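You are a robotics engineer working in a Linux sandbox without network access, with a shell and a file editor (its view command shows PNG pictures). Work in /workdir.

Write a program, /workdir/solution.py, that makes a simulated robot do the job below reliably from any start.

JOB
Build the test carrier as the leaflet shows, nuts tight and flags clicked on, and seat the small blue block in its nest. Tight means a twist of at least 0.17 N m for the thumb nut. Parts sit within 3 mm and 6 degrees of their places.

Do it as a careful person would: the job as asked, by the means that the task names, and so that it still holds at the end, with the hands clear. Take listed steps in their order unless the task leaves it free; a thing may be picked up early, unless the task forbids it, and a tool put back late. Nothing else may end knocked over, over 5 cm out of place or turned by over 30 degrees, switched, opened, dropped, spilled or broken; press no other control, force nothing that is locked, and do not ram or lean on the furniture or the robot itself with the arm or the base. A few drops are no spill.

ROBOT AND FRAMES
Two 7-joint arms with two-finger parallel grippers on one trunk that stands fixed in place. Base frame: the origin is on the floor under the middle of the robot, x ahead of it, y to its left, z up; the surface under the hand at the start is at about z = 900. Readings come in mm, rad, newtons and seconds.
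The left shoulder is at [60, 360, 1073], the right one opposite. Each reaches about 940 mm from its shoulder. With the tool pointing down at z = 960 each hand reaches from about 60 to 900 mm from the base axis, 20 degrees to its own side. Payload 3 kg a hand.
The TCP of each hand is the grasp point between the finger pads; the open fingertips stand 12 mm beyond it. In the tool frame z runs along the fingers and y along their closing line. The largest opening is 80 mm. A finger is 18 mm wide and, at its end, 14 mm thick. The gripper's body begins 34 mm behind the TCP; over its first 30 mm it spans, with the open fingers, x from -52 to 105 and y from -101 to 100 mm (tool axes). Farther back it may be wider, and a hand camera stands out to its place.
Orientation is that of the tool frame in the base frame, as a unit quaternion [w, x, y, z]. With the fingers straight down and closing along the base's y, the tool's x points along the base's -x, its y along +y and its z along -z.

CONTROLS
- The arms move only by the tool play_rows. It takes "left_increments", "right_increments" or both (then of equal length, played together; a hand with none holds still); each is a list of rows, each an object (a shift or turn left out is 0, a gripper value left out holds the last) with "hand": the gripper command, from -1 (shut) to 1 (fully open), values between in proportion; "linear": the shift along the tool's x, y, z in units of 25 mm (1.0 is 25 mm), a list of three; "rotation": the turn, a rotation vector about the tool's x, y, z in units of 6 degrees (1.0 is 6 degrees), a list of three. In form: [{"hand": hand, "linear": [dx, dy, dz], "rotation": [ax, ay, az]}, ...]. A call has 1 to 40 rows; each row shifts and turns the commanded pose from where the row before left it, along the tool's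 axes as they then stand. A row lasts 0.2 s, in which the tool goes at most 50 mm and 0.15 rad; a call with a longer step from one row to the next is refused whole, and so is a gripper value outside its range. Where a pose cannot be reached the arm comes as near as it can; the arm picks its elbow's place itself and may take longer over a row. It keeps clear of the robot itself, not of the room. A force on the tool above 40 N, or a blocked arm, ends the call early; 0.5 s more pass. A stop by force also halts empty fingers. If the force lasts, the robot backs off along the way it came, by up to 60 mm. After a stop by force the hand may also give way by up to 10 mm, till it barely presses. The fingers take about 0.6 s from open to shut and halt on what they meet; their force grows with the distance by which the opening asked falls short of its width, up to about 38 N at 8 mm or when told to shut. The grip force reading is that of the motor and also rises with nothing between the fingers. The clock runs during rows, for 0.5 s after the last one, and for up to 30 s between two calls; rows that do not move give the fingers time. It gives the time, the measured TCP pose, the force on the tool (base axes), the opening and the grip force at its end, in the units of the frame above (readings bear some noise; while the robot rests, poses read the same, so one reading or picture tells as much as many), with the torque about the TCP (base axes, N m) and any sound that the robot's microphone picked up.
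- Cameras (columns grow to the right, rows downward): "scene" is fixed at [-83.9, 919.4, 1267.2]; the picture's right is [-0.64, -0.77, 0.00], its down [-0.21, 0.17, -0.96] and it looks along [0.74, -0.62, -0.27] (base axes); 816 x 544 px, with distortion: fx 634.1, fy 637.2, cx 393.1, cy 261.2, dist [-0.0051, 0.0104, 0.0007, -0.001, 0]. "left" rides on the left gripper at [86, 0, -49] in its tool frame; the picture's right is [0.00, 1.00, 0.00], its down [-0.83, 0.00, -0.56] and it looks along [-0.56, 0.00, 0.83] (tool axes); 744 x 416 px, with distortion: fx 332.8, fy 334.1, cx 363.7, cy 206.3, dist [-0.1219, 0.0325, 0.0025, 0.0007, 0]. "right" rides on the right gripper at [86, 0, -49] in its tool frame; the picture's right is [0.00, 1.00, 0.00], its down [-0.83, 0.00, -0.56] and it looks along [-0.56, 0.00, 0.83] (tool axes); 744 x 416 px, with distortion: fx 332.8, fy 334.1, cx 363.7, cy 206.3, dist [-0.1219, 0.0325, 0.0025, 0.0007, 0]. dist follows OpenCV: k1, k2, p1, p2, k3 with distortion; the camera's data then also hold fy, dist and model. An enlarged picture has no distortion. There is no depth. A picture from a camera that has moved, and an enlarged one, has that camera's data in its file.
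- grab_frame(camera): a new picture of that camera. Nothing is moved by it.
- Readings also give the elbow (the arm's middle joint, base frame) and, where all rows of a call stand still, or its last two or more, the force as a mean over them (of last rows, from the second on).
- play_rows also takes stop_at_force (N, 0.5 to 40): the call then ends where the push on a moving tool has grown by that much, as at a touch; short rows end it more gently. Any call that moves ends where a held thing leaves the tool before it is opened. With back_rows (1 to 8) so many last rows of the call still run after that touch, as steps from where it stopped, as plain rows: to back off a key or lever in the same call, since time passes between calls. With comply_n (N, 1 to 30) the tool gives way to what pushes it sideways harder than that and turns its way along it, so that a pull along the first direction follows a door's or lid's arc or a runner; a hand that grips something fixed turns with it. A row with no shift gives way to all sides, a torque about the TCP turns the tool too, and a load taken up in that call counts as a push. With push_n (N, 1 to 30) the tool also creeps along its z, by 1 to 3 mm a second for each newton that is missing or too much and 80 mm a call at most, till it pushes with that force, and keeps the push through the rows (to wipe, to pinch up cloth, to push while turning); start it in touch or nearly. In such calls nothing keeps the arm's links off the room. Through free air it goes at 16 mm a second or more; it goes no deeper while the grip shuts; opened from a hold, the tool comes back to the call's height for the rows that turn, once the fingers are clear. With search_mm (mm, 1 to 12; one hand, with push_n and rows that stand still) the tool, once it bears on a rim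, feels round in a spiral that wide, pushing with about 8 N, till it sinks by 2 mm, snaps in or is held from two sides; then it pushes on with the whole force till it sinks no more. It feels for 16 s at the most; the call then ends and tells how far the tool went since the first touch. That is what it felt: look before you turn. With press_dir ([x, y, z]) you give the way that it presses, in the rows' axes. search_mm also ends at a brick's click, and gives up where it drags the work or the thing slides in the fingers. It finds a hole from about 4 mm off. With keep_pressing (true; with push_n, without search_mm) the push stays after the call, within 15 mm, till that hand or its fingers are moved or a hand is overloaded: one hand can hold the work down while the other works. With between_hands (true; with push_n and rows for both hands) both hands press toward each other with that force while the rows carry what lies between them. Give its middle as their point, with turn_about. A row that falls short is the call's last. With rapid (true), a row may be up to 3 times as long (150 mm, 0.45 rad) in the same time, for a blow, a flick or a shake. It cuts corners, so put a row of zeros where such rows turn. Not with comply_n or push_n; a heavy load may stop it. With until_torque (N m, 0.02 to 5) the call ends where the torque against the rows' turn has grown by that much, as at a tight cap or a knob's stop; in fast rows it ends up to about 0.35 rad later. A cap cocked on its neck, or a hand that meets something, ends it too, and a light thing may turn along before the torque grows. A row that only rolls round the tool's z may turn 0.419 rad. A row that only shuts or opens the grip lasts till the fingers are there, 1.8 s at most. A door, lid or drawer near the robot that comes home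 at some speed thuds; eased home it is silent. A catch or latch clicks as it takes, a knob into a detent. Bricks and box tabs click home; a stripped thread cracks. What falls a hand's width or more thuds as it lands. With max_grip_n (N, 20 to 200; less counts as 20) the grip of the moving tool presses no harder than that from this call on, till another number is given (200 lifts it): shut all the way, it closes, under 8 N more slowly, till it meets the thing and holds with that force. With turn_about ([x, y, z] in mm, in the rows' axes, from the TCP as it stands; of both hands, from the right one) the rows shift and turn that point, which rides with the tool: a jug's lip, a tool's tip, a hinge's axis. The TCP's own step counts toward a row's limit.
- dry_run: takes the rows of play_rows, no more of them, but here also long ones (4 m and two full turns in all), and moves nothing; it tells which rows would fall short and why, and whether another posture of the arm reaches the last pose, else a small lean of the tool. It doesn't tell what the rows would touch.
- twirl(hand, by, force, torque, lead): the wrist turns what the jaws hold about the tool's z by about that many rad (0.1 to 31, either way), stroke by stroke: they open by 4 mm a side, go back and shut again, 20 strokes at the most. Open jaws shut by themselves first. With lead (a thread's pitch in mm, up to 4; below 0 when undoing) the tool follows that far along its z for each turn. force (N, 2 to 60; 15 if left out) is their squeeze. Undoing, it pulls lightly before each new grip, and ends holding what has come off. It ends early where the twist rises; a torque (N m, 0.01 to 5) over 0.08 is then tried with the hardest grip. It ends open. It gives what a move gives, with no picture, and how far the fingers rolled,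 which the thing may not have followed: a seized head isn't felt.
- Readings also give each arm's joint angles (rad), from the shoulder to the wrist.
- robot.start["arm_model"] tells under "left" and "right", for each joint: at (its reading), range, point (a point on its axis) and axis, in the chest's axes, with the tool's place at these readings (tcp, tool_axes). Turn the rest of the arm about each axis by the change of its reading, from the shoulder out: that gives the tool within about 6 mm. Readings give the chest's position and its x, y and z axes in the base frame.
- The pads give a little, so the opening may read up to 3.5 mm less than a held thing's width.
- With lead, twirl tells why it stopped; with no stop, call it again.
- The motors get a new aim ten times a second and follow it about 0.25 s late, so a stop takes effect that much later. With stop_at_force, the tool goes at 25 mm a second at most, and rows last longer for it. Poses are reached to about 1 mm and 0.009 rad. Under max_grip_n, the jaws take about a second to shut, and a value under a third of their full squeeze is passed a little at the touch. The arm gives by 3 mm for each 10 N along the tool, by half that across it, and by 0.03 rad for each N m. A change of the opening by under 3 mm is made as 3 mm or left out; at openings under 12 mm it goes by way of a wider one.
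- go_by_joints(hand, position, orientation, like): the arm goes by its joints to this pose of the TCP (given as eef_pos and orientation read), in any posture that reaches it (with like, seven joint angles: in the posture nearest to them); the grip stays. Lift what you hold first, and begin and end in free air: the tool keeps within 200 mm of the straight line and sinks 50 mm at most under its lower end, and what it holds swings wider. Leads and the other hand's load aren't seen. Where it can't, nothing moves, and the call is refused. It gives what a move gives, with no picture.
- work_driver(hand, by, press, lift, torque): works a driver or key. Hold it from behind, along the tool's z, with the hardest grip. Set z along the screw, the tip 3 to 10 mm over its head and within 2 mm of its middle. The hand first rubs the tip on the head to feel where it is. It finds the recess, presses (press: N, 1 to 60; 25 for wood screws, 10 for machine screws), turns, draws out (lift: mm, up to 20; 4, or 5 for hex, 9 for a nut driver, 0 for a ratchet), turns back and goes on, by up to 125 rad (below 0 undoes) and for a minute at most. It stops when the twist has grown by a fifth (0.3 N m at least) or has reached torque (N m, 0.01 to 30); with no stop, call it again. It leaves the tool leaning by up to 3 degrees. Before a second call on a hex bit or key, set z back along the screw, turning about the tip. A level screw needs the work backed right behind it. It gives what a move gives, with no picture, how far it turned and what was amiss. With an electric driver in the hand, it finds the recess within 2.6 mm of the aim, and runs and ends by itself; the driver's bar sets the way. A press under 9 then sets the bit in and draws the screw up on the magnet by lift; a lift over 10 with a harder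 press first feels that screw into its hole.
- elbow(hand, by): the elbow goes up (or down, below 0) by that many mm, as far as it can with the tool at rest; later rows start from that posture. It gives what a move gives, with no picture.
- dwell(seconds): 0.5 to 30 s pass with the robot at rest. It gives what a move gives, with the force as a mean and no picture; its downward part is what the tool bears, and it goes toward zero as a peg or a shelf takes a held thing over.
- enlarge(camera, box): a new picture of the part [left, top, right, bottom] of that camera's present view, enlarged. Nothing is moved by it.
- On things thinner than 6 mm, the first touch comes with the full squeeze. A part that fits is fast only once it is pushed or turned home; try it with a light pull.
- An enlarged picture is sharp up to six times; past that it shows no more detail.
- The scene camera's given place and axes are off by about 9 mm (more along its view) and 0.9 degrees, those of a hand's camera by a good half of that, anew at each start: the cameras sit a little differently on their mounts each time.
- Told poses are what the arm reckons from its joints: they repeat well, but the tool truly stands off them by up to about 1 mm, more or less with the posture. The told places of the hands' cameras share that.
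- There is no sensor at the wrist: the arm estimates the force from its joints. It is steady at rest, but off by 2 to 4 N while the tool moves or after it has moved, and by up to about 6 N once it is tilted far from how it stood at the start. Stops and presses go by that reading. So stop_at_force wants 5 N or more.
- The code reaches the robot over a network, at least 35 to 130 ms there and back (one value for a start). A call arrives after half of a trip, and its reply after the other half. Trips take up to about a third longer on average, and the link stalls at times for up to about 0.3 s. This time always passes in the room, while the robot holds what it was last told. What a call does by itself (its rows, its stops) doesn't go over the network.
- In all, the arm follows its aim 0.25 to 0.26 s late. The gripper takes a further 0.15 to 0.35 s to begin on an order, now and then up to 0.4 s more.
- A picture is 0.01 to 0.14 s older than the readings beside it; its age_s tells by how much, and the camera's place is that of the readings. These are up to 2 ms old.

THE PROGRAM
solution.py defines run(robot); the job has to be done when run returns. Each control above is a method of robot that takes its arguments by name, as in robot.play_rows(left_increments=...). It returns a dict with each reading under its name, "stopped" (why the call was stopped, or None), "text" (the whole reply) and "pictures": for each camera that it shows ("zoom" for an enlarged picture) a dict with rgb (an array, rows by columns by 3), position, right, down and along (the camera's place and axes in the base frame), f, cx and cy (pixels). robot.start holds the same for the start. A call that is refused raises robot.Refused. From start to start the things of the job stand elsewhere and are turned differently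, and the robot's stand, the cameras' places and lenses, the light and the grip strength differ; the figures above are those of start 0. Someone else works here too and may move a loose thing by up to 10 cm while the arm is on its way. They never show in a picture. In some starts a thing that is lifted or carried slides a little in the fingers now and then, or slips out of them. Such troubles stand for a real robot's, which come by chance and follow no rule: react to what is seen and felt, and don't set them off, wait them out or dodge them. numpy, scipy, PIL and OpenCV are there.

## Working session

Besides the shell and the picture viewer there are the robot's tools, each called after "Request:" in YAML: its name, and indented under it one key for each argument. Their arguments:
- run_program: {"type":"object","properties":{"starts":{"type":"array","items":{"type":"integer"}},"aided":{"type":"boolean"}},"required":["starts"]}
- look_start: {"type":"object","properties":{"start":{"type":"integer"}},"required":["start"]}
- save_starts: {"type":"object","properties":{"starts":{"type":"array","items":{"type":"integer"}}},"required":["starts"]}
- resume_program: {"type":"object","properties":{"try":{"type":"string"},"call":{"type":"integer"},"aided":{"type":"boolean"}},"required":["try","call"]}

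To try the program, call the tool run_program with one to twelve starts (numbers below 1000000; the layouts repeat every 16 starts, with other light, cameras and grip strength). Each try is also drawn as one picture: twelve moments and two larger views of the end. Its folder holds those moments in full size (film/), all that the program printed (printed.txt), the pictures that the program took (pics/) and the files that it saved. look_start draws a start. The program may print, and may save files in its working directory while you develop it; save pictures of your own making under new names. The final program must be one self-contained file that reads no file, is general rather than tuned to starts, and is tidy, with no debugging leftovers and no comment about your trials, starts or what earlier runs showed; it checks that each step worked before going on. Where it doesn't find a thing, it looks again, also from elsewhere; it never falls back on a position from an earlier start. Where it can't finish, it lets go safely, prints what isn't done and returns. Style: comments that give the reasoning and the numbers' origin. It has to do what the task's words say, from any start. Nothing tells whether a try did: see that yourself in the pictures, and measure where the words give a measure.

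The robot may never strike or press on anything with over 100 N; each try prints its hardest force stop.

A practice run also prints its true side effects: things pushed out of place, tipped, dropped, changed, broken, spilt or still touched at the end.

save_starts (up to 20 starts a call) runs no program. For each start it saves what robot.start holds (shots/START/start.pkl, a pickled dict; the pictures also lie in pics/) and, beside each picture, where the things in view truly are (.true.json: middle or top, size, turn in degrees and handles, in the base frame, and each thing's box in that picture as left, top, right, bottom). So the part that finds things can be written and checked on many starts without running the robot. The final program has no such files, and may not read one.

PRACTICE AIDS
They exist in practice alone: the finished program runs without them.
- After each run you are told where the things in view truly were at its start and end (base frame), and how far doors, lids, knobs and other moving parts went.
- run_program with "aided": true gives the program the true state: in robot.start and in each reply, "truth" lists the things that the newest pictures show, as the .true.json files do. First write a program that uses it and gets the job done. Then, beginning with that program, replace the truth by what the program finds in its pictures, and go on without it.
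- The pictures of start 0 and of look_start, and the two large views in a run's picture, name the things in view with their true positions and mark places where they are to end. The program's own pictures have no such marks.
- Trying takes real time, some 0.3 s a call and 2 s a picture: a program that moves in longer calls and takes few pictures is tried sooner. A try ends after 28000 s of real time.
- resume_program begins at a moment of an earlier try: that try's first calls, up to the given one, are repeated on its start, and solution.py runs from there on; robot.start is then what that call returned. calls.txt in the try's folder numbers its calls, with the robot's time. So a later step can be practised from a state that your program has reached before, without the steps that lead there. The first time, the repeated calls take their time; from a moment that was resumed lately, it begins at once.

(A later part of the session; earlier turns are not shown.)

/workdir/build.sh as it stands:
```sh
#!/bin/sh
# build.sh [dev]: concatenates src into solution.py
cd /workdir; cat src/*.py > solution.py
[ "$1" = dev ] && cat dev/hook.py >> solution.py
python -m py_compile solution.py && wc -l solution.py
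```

```bash
cd /workdir && cat src/70_job.py
```

```text
# ------------------------------------------------------------------------------------- the job

TRIES = 12                            # for each step; setting a fallen part upright uses up a few
THREAD_PITCH, THREAD_TURNS = 1.0, 6   # from the start of the thread till the nut is on its washer
TORQUES = 0.25, 0.25, 0.22, 0.2       # N m: more than the 0.17 asked for, and less if the pads slip
LEDGE = 53.5                          # parts catch at this height on a stud, where its thread ends
FLAG_PUSHES = 22, 30                  # N: push fits go home under 24 N at the most


def seats_on(jig, puck):
    """The leaflet's steps. Each part's height follows from those of the parts under it."""
    def on_studs(shape, xs, z, slides):
        return [Seat(shape, jig, shift(x, 0, z), STUD_TOP - z, slides) for x in xs]

    studs = (STUD, -STUD)
    return (on_studs(BRACKET, [0], DECK, (7, 10, 14, 18, 24))
            + on_studs(SPACER, studs, DECK + 5, (1, 5, 10, 15, 20))
            + on_studs(PUCK, [0], DECK + 21, (0.5, 4))
            + on_studs(WASHER, studs, DECK + 29, (9, 11, 13))
            + on_studs(NUT, studs, DECK + 32 + THREAD_PITCH * THREAD_TURNS, (-1,))
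            + [Seat(FLAG, puck, shift(0, y, 9.5), 10.5, (1.5,)) for y in studs]
            + [Seat(BLOCK, puck, shift(z=8), 16, (0.5, 3))])


def least_match(part):
    """How well a part has to match before it is grasped. A fallen one's tilt is known less well."""
    return GOOD_MATCH if part.is_upright() else PRESENT


class Job(Bench):
    """The handling of the parts."""

    def __init__(self, robot):
        super().__init__(robot)
        self.fastened, self.undone = set(), 'all steps'

    # Going in and out

    def descend(self, arm, way, part):
        """Goes down through these poses, ready to stop at a touch."""
        if arm.move(*way, speed=25, stop_at=10)['stopped']:
            raise Trouble(f'the hand met something on its way to the {part.shape.name}')

    def withdraw(self, arm, way):
        """Lifts the hand through those poses of a way that lie above it. A part that sticks is let go."""
        def rest_of_way():
            return [pose for pose in way[:-1] if pose[2, 3] > arm.pose[2, 3] + 1] + way[-1:]

        if part := self.load(arm):
            with contextlib.suppress(Slip):
                if not arm.move(*rest_of_way(), speed=25, stop_at=15)['stopped']:
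                    return
            self.lose(part)
        if arm.is_squeezing:
            arm.grip(arm.opening + RELEASE_PLAY)
        arm.move(*rest_of_way(), speed=80)

    def rise(self, arm, top):
        """Lifts the hand straight up to the height of the pose top."""
        self.withdraw(arm, [raised(arm.aim, top[2, 3] - arm.aim[2, 3])])

    def release(self, part, pose, base=None):
        arm = part.on
        if not self.load(arm):
            raise Slip(f'the {part.shape.name} has slipped out')
        arm.grip(max(GRIPS[part.shape].width, arm.opening) + RELEASE_PLAY)
        part.put(pose, base)

    # Taking a part

    def drag(self, part, seat):
        """Draws a part into the open under the shut fingertips, which cling better than the counter."""
        if not (plan := plan_drag(self.arms, part, seat, self.others(part))):
            return False
        arm, touch, way = plan
        top = raised(touch, CARRY - COUNTER)
        self.travel(arm, top, 2)
        self.lose(part)
        try:
            arm.glide(top)
            self.descend(arm, [raised(touch, 10)], part)
            arm.move(raised(touch, -5), speed=8, stop_at=5)
            arm.wipe(way @ arm.aim, 7)
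            part.put(way @ part.pose)
        finally:
            self.rise(arm, top)
        return True

    def choose_grasp(self, part, seat, failed):
        """Plans a grasp. If another loose part leaves too little room, that one is set aside first."""
        is_leaning = part.shape is BRACKET and not part.is_upright()   # no finger gets at its lower edge
        grasp = None if is_leaning else plan_grasp(self.arms, part, seat, self.things, failed)[0]
        if seat and not is_leaning and (not grasp or grasp.room < 0):
            for other in self.others(part):
                if other.shape in GRIPS and other.on is None and apart(other.pose, part.pose) < 130:
                    freed, _ = plan_grasp(self.arms, part, seat, self.others(other), failed)
                    if freed and freed.room > 2:
                        self.pick(other, None, failed)
                        self.set_aside(other)
                        return self.choose_grasp(part, seat, failed)
        if not grasp:
            if not self.drag(part, seat):
                self.lose(part)   # a new look may show more room
            raise Trouble(f'there is no room to grasp the {part.shape.name}')
        return grasp

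    def correct(self, grasp):
        """The grasp for where its part and the neighbours are seen now."""
        arm, part = grasp.arm, grasp.part
        if part in self.recheck([arm.look()], part.pose, least_match(part)):
            self.lose(part)
            raise Trouble(f'the {part.shape.name} is not where it was')
        clouds = clouds_for(part, self.things)
        exact = Grasp(arm, part, grasp.yaw, grasp.bends).weigh(*clouds)
        if exact.room < min(grasp.room, AMPLE) - 2:
            exact = exact.improved(clouds, 150, np.random.default_rng(0))
        if exact.room <= SCANT:
            raise Trouble(f'there is less room at the {part.shape.name} than it seemed')
        return exact

    def close_on(self, grasp):
        """Shuts the fingers on the part. Gives the poses in the tool frame at which it may sit then."""
        arm, part = grasp.arm, grasp.part
        if grasp.needs_tips:   # the counter's height is felt better than it is known
            arm.move(raised(arm.aim, -5), speed=4, stop_at=5)
            arm.move(raised(arm.aim, 0.5))
        held = inverse(arm.pose) @ part.pose
        arm.grip(0)
        # The pads give by up to 3.5 mm; a part that has not turned square yet reads wider.
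        if not -3.5 < arm.opening - grasp.grip.width < 2 + 0.5 * np.abs(grasp.bends[[1, 3]]).sum():
            closed = arm.opening
            arm.grip(grasp.opening)
            self.lose(part)
            raise Trouble(f'the fingers closed to {closed:.1f} mm on the {part.shape.name}')
        # Closing draws the part to the middle between the fingers, and may turn it square to them.
        holds = [shift(y=-apply(held, grasp.pinch)[1]) @ held]
        for skew, lean in ((0.5, 0.5), (0, 0), (0, 1)):
            square = Grasp(arm, part, grasp.yaw, grasp.bends * (1, skew, 1, lean, 1, 1, 1))
            holds.append(inverse(square.tool) @ part.pose)
        part.local, part.on = holds.pop(), arm
        return holds

    def pick(self, part, seat, failed):
        """Takes a loose part, lifts it and measures how it sits in the fingers."""
        grasp = self.choose_grasp(part, seat, failed)
        arm = grasp.arm
        failed.append(grasp)   # till it has proved good
        self.travel(arm, grasp.way[-1], grasp.opening)
        grasp = self.correct(grasp)
        arm.move(grasp.way[-1], opening=grasp.opening)
        try:
            self.descend(arm, grasp.way[-2:0:-1], part)
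            before, views = part.pose, [arm.look()]
            if is_in_view(part, views, self.things):
                if settle(part, views, self.things, 2.5) < least_match(part) or apart(before, part.pose) > 3:
                    self.lose(part)
                    raise Trouble(f'the {part.shape.name} has moved')
            grasp = Grasp(arm, part, grasp.yaw, grasp.bends)
            arm.glide(grasp.way[1])
            self.descend(arm, grasp.way[:1], part)
            holds = self.close_on(grasp)
            failed.pop()
        finally:
            self.withdraw(arm, grasp.way)
        if part.on is not arm:
            raise Trouble(f'the {part.shape.name} has not come along')
        self.check_hold(arm.look(), part, holds)

    def set_down(self, part, tool):
        """Lowers the part in the hand till it touches, at about this pose of the tool, and lets go."""
        arm, top = part.on, part.on.aim
        try:
            if not arm.move(raised(tool, 6), speed=25, stop_at=8)['stopped']:
                arm.move(raised(tool, -15), speed=6, stop_at=5)
            pose = tool @ part.local
            self.release(part, raised(pose, COUNTER - apply(pose, part.shape.points)[:, 2].min()))
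        finally:
            self.rise(arm, top)

    def set_aside(self, part, seat=None):
        """Sets the part in the hand down on bare counter, as upright as the hand can."""
        tool, short = plan_staging(self.arms, part, seat, self.others(part), *self.counter)
        self.travel(part.on, raised(tool, CARRY - COUNTER))
        self.set_down(part, tool)
        if short > 5:   # it tips onto its foot or onto its side
            self.lose(part)

    # Putting a part on

    def ease_past(self, part, goal):
        """Rocks a part down from the present height by 5 mm, to the pose goal. It sways about its
        place with three unlike periods, so that its holes often cross the studs' middles, and
        bears on what holds it up with 5 N at most. Says whether it has followed."""
        arm, rows = part.on, 22
        height, phase = arm.aim[2, 3] - (goal @ inverse(part.local))[2, 3], 0
        for lower in (height / 2, 0):
            for size in (2, 2, 2.6, 2.6):
                poses = []
                for k in range(1, rows + 1):
                    x, y, yaw = size * min(1, k / 2, (rows - k) / 2) * np.sin((phase + k) * np.array([1.1, 0.83, 0.61]))
                    sway = shift(x, y, np.interp(k, (0, 14), (height, lower))) @ turn('z', 0.6 * yaw)
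                    poses.append(goal @ sway @ inverse(part.local))
                arm.follow(poses)
                height, phase = lower, phase + rows
                if arm.pose[2, 3] - arm.aim[2, 3] < 1:
                    break
            else:
                return False
        return True

    def thread_on(self, part, seat, home):
        """Lowers a part past the places where it can catch; says whether it got past them all."""
        arm, has_two_holes = part.on, part.shape in (BRACKET, PUCK)

        def tool(height):
            return raised(home, height) @ inverse(part.local)

        arm.move(tool(CARRY - home[2, 3]), tool(seat.mouth + 5), speed=50)
        arm.glide(tool(seat.mouth + 2.5))
        ledge = self.jig.pose[2, 3] + LEDGE - home[2, 3]
        for catch in (seat.mouth, ledge) if part.shape in (BRACKET, SPACER, PUCK) else (seat.mouth,):
            # Other parts mostly slip over the chamfer of their stud, pin or nest by themselves.
            is_easy = catch == seat.mouth and not has_two_holes
            if not is_easy or arm.move(tool(catch - 4), speed=8, stop_at=6)['stopped']:
                if arm.move(tool(catch + 1), speed=20, stop_at=12)['stopped']:
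                    return False
                if not self.ease_past(part, raised(home, catch - 4)):
                    return False
            if part.shape.period:   # with one end caught, a wide part swings in the fingers and is hardly felt
                arm.move(tool(catch - 6), speed=10)
                before = part.points()
                self.check_hold(arm.look(), part)
                if np.max(part.points()[:, 2] - before[:, 2]) > 3.5:
                    return False
        return True

    def place(self, part, seat):
        """Takes the part in the hand to its seat, lowers it by feel and lets go. If it cannot go
        there the way it is held, it is set down to be grasped anew."""
        arm, cloud = part.on, Cloud(self.others(part), seat.pose)
        placing, cost = plan_placing(arm, part.local, seat, cloud)
        if cost > 1.5 * RELAY or abs(tilt_of(part.local)) > 60:
            return self.set_aside(part, seat)
        yaw, slide = placing
        top = raised(seat.pose @ turn('z', yaw), CARRY - seat.pose[2, 3]) @ inverse(part.local)
        self.travel(arm, top)
        view = arm.look()
        self.check_hold(view, part)
        self.check_jig(view)
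        home = seat.pose @ turn('z', yaw)
        tool = raised(home, slide) @ inverse(part.local)
        if arm.room([tool], GRIPS[part.shape].width + RELEASE_PLAY, Cloud(self.others(part), home)) < SCANT - 2:
            raise Trouble(f'the {part.shape.name} has slid so far that the hand has no room')
        try:
            if not self.thread_on(part, seat, home):
                raise Trouble(f'the {part.shape.name} does not go on')
            arm.move(raised(arm.aim, home[2, 3] + slide - part.pose[2, 3]), speed=15, stop_at=10)
            self.release(part, home, seat.base)
        finally:
            self.rise(arm, top)

    def is_seated(self, part, view):
        """Whether a view shows a part in its seat and all the way down."""
        if not self.find_jig(view, part):
            return False
        home = part.local
        match = fit([(view, part)], {part: (0.6, 0.6, 3, 1, 1, 1)}, (3, 2, 1), self.things)
        high, part.local = (part.local - home)[2, 3], home
        return match >= GOOD_MATCH and high < 2

    def inspect(self, part, seat):
        """Checks a part that has been put on: in a picture from where the hand is and, if that
        leaves a doubt, in slanting ones from several sides, which show heights better."""
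        if self.is_seated(part, self.arms[0].look()):
            return
        views = self.look_round(part.pose, CARRY + 50, CAMERA_SLANT)
        verdicts = [self.is_seated(part, view) for view in views if is_in_view(part, [view], self.things)]
        if 2 * sum(verdicts) > len(verdicts):
            return
        if not any(self.find_jig(view, part) for view in views):
            self.lose(self.jig)
            raise Trouble('the jig is not where it was')
        self.lose(part)
        self.find_lost(seat)
        if part.on is None:
            raise Trouble(f'the {part.shape.name} is not in its place')

    # Making parts fast

    def free_rolls(self, part, height, opening):
        """The arm that can turn farthest with its TCP so high over a part's underside, pointing
        straight down, and the highest and lowest roll that it has room for."""
        cloud, choices = Cloud(self.others(part), part.pose), []
        for arm in self.arms:
            rolls = np.linspace(arm.most_roll - 6, 6 - arm.most_roll, 31)
            rooms = [arm.room([self.over(arm, part, height, roll)], opening, cloud) for roll in rolls]
            for is_free, group in itertools.groupby(zip(rolls, rooms), key=lambda entry: entry[1] > 0):
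                span = [roll for roll, _ in group]
                if is_free:   # changing arms takes time
                    choices.append((span[0] - span[-1] + 30 * (arm is self.arms[0]), arm, span[0], span[-1]))
        if not choices:
            raise Trouble(f'there is no room over the {part.shape.name}')
        return max(choices, key=lambda choice: choice[0])[1:]

    @staticmethod
    def over(arm, part, height, roll):
        return arm.pose_of(np.r_[raised(part.pose, height)[:3, 3], roll, 0, 0])

    def tighten(self, nut, seat):
        """Runs a nut down its thread in long light strokes and has the wrist tighten it."""
        grip = GRIPS[NUT]
        height, opening = NUT.height + 1, grip.width + 8   # the fingertips end over the nest's rim
        arm, first, last = self.free_rolls(nut, height + self.turns_made(nut, seat) - THREAD_TURNS, opening)
        top = self.over(arm, nut, height + CARRY - nut.pose[2, 3], first)
        self.travel(arm, top, opening)
        self.check_jig(arm.look())
        try:
            self.descend(arm, [self.over(arm, nut, height, first)], nut)
            # The last quarter turn is left to the wrist, which feels the nut come home.
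            while (stroke := min(first - last, (THREAD_TURNS - 0.25 - self.turns_made(nut, seat)) * 360)) > 50:
                arm.glide(self.over(arm, nut, height, first))
                arm.grip(grip.width - 4.5)   # about 20 N
                arm.roll(stroke, THREAD_PITCH)
                nut.local = raised(nut.local, -THREAD_PITCH * stroke / 360)
                arm.grip(opening)
                arm.roll(-stroke)
            arm.move(self.over(arm, nut, height, min(first, (first + last) / 2 + 60)))
            for torque in TORQUES:
                reply = arm.call('twirl', hand=arm.side, by=12, force=15, torque=torque, lead=THREAD_PITCH)
                if 'rose to the torque' in (reply['stopped'] or ''):
                    break
            else:
                raise Trouble('the nut has not come tight')
            nut.local = raised(nut.local, (self.turns_made(nut, seat) - THREAD_TURNS) * THREAD_PITCH)
        finally:
            self.rise(arm, top)

    @staticmethod
    def turns_made(nut, seat):
        return (seat.pose - nut.pose)[2, 3] / THREAD_PITCH

    def click_on(self, flag):
        """Presses on a flag with the shut fingertips till it is heard to snap."""
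        height = FLAG.height + FINGERTIP
        arm, first, last = self.free_rolls(flag, height, 2)
        pressing = self.over(arm, flag, height, np.clip(arm.numbers(arm.pose)[3], last, first))
        self.travel(arm, raised(pressing, 45), 2)
        self.check_jig(arm.look())
        pressing[:3, 3] = raised(flag.pose, height)[:3, 3]
        arm.has_heard_snap = False
        try:
            self.descend(arm, [raised(pressing, 6)], flag)
            for push in FLAG_PUSHES:
                if not arm.has_heard_snap:   # the arm gives by less than 0.8 mm for each newton
                    arm.glide(raised(pressing, 4))
                    arm.move(raised(pressing, -0.8 * push), speed=4, stop_at=push)
        finally:
            self.rise(arm, raised(pressing, 45))
        if not arm.has_heard_snap:
            flag.put(flag.pose)
            raise Trouble('the flag has not clicked')

    # The steps

    def find_lost(self, seat):
        """Finds what is lost. A part may well have fallen into its seat, or have caught on the way."""
        if self.jig in self.lost:
            self.relocate_jig()
        while self.lost:
            part = self.lost[0]
            is_due = part.shape is seat.shape
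            self.relocate(part, (seat.pose[2, 3], COUNTER + LEDGE) if is_due else ())
            if is_due:
                seat.claim(part)

    def mount(self, seat):
        """Does one of the leaflet's steps, or checks it again, and makes good what goes wrong."""
        failed, setbacks = [], 0
        for _ in range(TRIES):
            try:
                load = self.any_load()
                self.find_lost(seat)
                part = self.part_for(seat)
                if load and (load is not part or setbacks > 1):
                    self.set_aside(load)
                    continue
                if part.on is None:
                    self.pick(part, seat, failed)
                if part.on in self.arms:
                    self.place(part, seat)
                if part.on is seat.base:
                    self.inspect(part, seat)
                    if part.shape in (NUT, FLAG) and part not in self.fastened:
                        self.tighten(part, seat) if part.shape is NUT else self.click_on(part)
                        self.fastened.add(part)
                        self.inspect(part, seat)
                    return
            except Gone:
                raise
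            except Trouble as trouble:
                print(f'Setback: {trouble}.')
                setbacks = setbacks + 1 if self.any_load() else 0
        raise Trouble(f'the {seat.shape.name} could not be put in its place')

    def part_for(self, seat):
        """The part that is in this seat or on its way there, else the nearest loose one."""
        parts = [part for part in self.all(seat.shape) if part.on is not seat.base or apart(part.pose, seat.pose) < 5]
        return min(parts, key=lambda part: (part.on is None, apart(part.pose, seat.pose)))

    def work_through(self, seats):
        for number, seat in enumerate(seats):
            self.undone = ', '.join(later.shape.name for later in seats[number:])
            self.mount(seat)

    def build(self):
        self.survey()
        puck, = self.all(PUCK)
        seats = seats_on(self.jig, puck)
        self.work_through(seats)
        # A last look at all that shows from above.
        self.look_at(raised(puck.pose, 25), (CARRY + 90, OVER_ALL), self.arms)
        self.work_through([seat for seat in seats if seat.shape in (NUT, FLAG, BLOCK)])

    def stand_clear(self):
        """Sets down what is in a hand, if need be right where it is, and takes the hands away."""
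        if part := self.any_load():
            with contextlib.suppress(Trouble):
                self.set_aside(part)
        if part := self.any_load():
            self.set_down(part, raised(part.on.aim, COUNTER - part.points()[:, 2].min()))
        self.go(self.arms[0], self.arms[0].waiting)


def run(robot):
    job = Job(robot)
    try:
        job.build()
        print('The carrier is built, its nuts are tight, its flags clicked on, and the block is in its nest.')
    except Trouble as trouble:
        print(f'Stopped: {trouble}. Not done: {job.undone}.')
    try:
        job.stand_clear()
    except Trouble as trouble:
        print(f'The hand is not clear of the work: {trouble}.')
```

```bash
cd /workdir; ls runs/036_start1056; for s in 1056 1058 1067; do echo == $s; grep -n -i "setback\|stopped\|carrier is" runs/036_start$s/printed.txt | cut -c1-200 | head -20; done
```

```text
calls.txt
film
film.png
log.txt
o014.jpg
o015.jpg
o016.jpg
o017.jpg
o018.jpg
o019.jpg
o020.jpg
o021.jpg
o022.jpg
o023.jpg
o024.jpg
o025.jpg
o026.jpg
o027.jpg
o028.jpg
o029.jpg
o030.jpg
o031.jpg
o032.jpg
o033.jpg
o034.jpg
o035.jpg
o036.jpg
o037.jpg
o038.jpg
o039.jpg
o040.jpg
o041.jpg
o042.jpg
o043.jpg
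o044.jpg
o045.jpg
o046.jpg
o047.jpg
o048.jpg
o049.jpg
o050.jpg
o051.jpg
o052.jpg
o053.jpg
o054.jpg
o055.jpg
o056.jpg
o057.jpg
o058.jpg
o059.jpg
o060.jpg
o061.jpg
o064.jpg
o067.jpg
o070.jpg
o073.jpg
o076.jpg
o077.jpg
o078.jpg
o079.jpg
o082.jpg
o085.jpg
o086.jpg
o087.jpg
o088.jpg
o091.jpg
o094.jpg
o095.jpg
o096.jpg
o097.jpg
o100.jpg
o101.jpg
o102.jpg
o103.jpg
o104.jpg
o105.jpg
o106.jpg
o107.jpg
o108.jpg
o109.jpg
o110.jpg
o111.jpg
o112.jpg
o113.jpg
o114.jpg
o115.jpg
o116.jpg
o117.jpg
o118.jpg
o119.jpg
o120.jpg
o121.jpg
o122.jpg
o123.jpg
o124.jpg
o125.jpg
o126.jpg
o128.jpg
o129.jpg
o130.jpg
o131.jpg
o132.jpg
o133.jpg
o134.jpg
o135.jpg
o136.jpg
o137.jpg
o138.jpg
o139.jpg
o140.jpg
o141.jpg
pics
printed.txt
solution.py
view000.pkl
view001.pkl
view002.pkl
view003.pkl
view004.pkl
view005.pkl
view006.pkl
view007.pkl
view008.pkl
view009.pkl
view010.pkl
view011.pkl
view012.pkl
view013.pkl
view014.pkl
view015.pkl
view016.pkl
view017.pkl
view018.pkl
view019.pkl
view020.pkl
view021.pkl
view022.pkl
view023.pkl
view024.pkl
view025.pkl
view026.pkl
view027.pkl
view028.pkl
view029.pkl
view030.pkl
view031.pkl
view032.pkl
view033.pkl
view034.pkl
view035.pkl
view036.pkl
view037.pkl
view038.pkl
view039.pkl
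view040.pkl
view041.pkl
view042.pkl
view043.pkl
view044.pkl
view045.pkl
view046.pkl
view047.pkl
view048.pkl
view049.pkl
view050.pkl
view051.pkl
view052.pkl
view053.pkl
view054.pkl
view055.pkl
view056.pkl
view057.pkl
view058.pkl
view059.pkl
view060.pkl
view061.pkl
view062.pkl
view063.pkl
view064.pkl
view065.pkl
view066.pkl
view067.pkl
view068.pkl
view069.pkl
view070.pkl
view071.pkl
view072.pkl
view073.pkl
view074.pkl
view075.pkl
view076.pkl
view077.pkl
view078.pkl
view079.pkl
view080.pkl
view081.pkl
view082.pkl
view083.pkl
view084.pkl
view085.pkl
view086.pkl
view087.pkl
view088.pkl
view089.pkl
view090.pkl
view091.pkl
view092.pkl
view093.pkl
view094.pkl
view095.pkl
view096.pkl
view097.pkl
view098.pkl
view099.pkl
view100.pkl
view101.pkl
view102.pkl
view103.pkl
view104.pkl
view105.pkl
view106.pkl
view107.pkl
view108.pkl
view109.pkl
view110.pkl
view111.pkl
view112.pkl
view113.pkl
view114.pkl
view115.pkl
view116.pkl
view117.pkl
view118.pkl
view119.pkl
view120.pkl
view121.pkl
view122.pkl
view123.pkl
view124.pkl
view125.pkl
view126.pkl
view127.pkl
view128.pkl
view129.pkl
view130.pkl
view131.pkl
view132.pkl
view133.pkl
view134.pkl
view135.pkl
view136.pkl
view137.pkl
view138.pkl
view139.pkl
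view140.pkl
view141.pkl
view142.pkl
view143.pkl
view144.pkl
view145.pkl
== 1056
1:Setback: a part has slipped out of the left hand.
2:Setback: the thumb nut cannot be made out between the fingers.
3:The carrier is built, its nuts are tight, its flags clicked on, and the block is in its nest.
== 1058
1:Setback: the bracket has slid so far that the hand has no room.
2:Setback: the spacer has moved.
3:Setback: the puck has not come along.
4:The carrier is built, its nuts are tight, its flags clicked on, and the block is in its nest.
== 1067
1:Setback: the jig is not where it was.
2:The carrier is built, its nuts are tight, its flags clicked on, and the block is in its nest.
```

```bash
cd /workdir && cat dev/torque.py; grep -h -i "twirl\|torq" runs/036_start1056/printed.txt | cut -c1-260 | head -30
```

```text
# ---- dev only: after the job, measure what twist the nuts withstand
_run1=run
def run(robot):
    _run1(robot); job=_D.job
    if len(job.fastened)<4: return
    try:
        for nut in job.all(NUT):
            arm,first,last=job.free_rolls(nut,28,33); top=job.over(arm,nut,28+50,first); job.travel(arm,top,33)
            def yaw():
                v=arm.look(); return min((t for t in v.truth if t['name']=='thumb nut'),key=lambda t:np.linalg.norm(t['centre']-nut.middle()))['yaw']
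            def tz(): return np.mean([arm.call('dwell',seconds=1)[arm.side+'_wrist_torque'][2] for _ in range(3)])
            y0=yaw(); job.descend(arm,[job.over(arm,nut,28,first)],nut); t0=tz(); arm.grip(25-5.2); F=arm.readings[arm.side+'_finger_force']; T=[]
            for k in range(4): arm.roll(4); T.append(tz()-t0)
            arm.grip(33); job.rise(arm,top); print('TORQUE TEST grip',F,'twist',np.round(T,2),'nut yaw',y0,'->',yaw())
        job.stand_clear()
    except Exception: print(_tb.format_exc())
TORQUE TEST grip 20.8 twist [ 0.13  0.17  0.06 -0.01] nut yaw -22.0 -> -23.0
TORQUE TEST grip 18.3 twist [-0.   -0.07  0.08  0.05] nut yaw 7.0 -> 6.0
```

```bash
cd /workdir && ./build.sh && grep -n "_D\b\|hook\|truth\|pickle\|open(" solution.py | head; tail -15 solution.py; cp solution.py /tmp/solution_clean_037.py; df -h /workdir | tail -1
```

```text
2095 solution.py
            self.set_down(part, raised(part.on.aim, COUNTER - part.points()[:, 2].min()))
        self.go(self.arms[0], self.arms[0].waiting)


def run(robot):
    job = Job(robot)
    try:
        job.build()
        print('The carrier is built, its nuts are tight, its flags clicked on, and the block is in its nest.')
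    except Trouble as trouble:
        print(f'Stopped: {trouble}. Not done: {job.undone}.')
    try:
        job.stand_clear()
    except Trouble as trouble:
        print(f'The hand is not clear of the work: {trouble}.')
/dev/vda        252G   17G   65G  21% /
```

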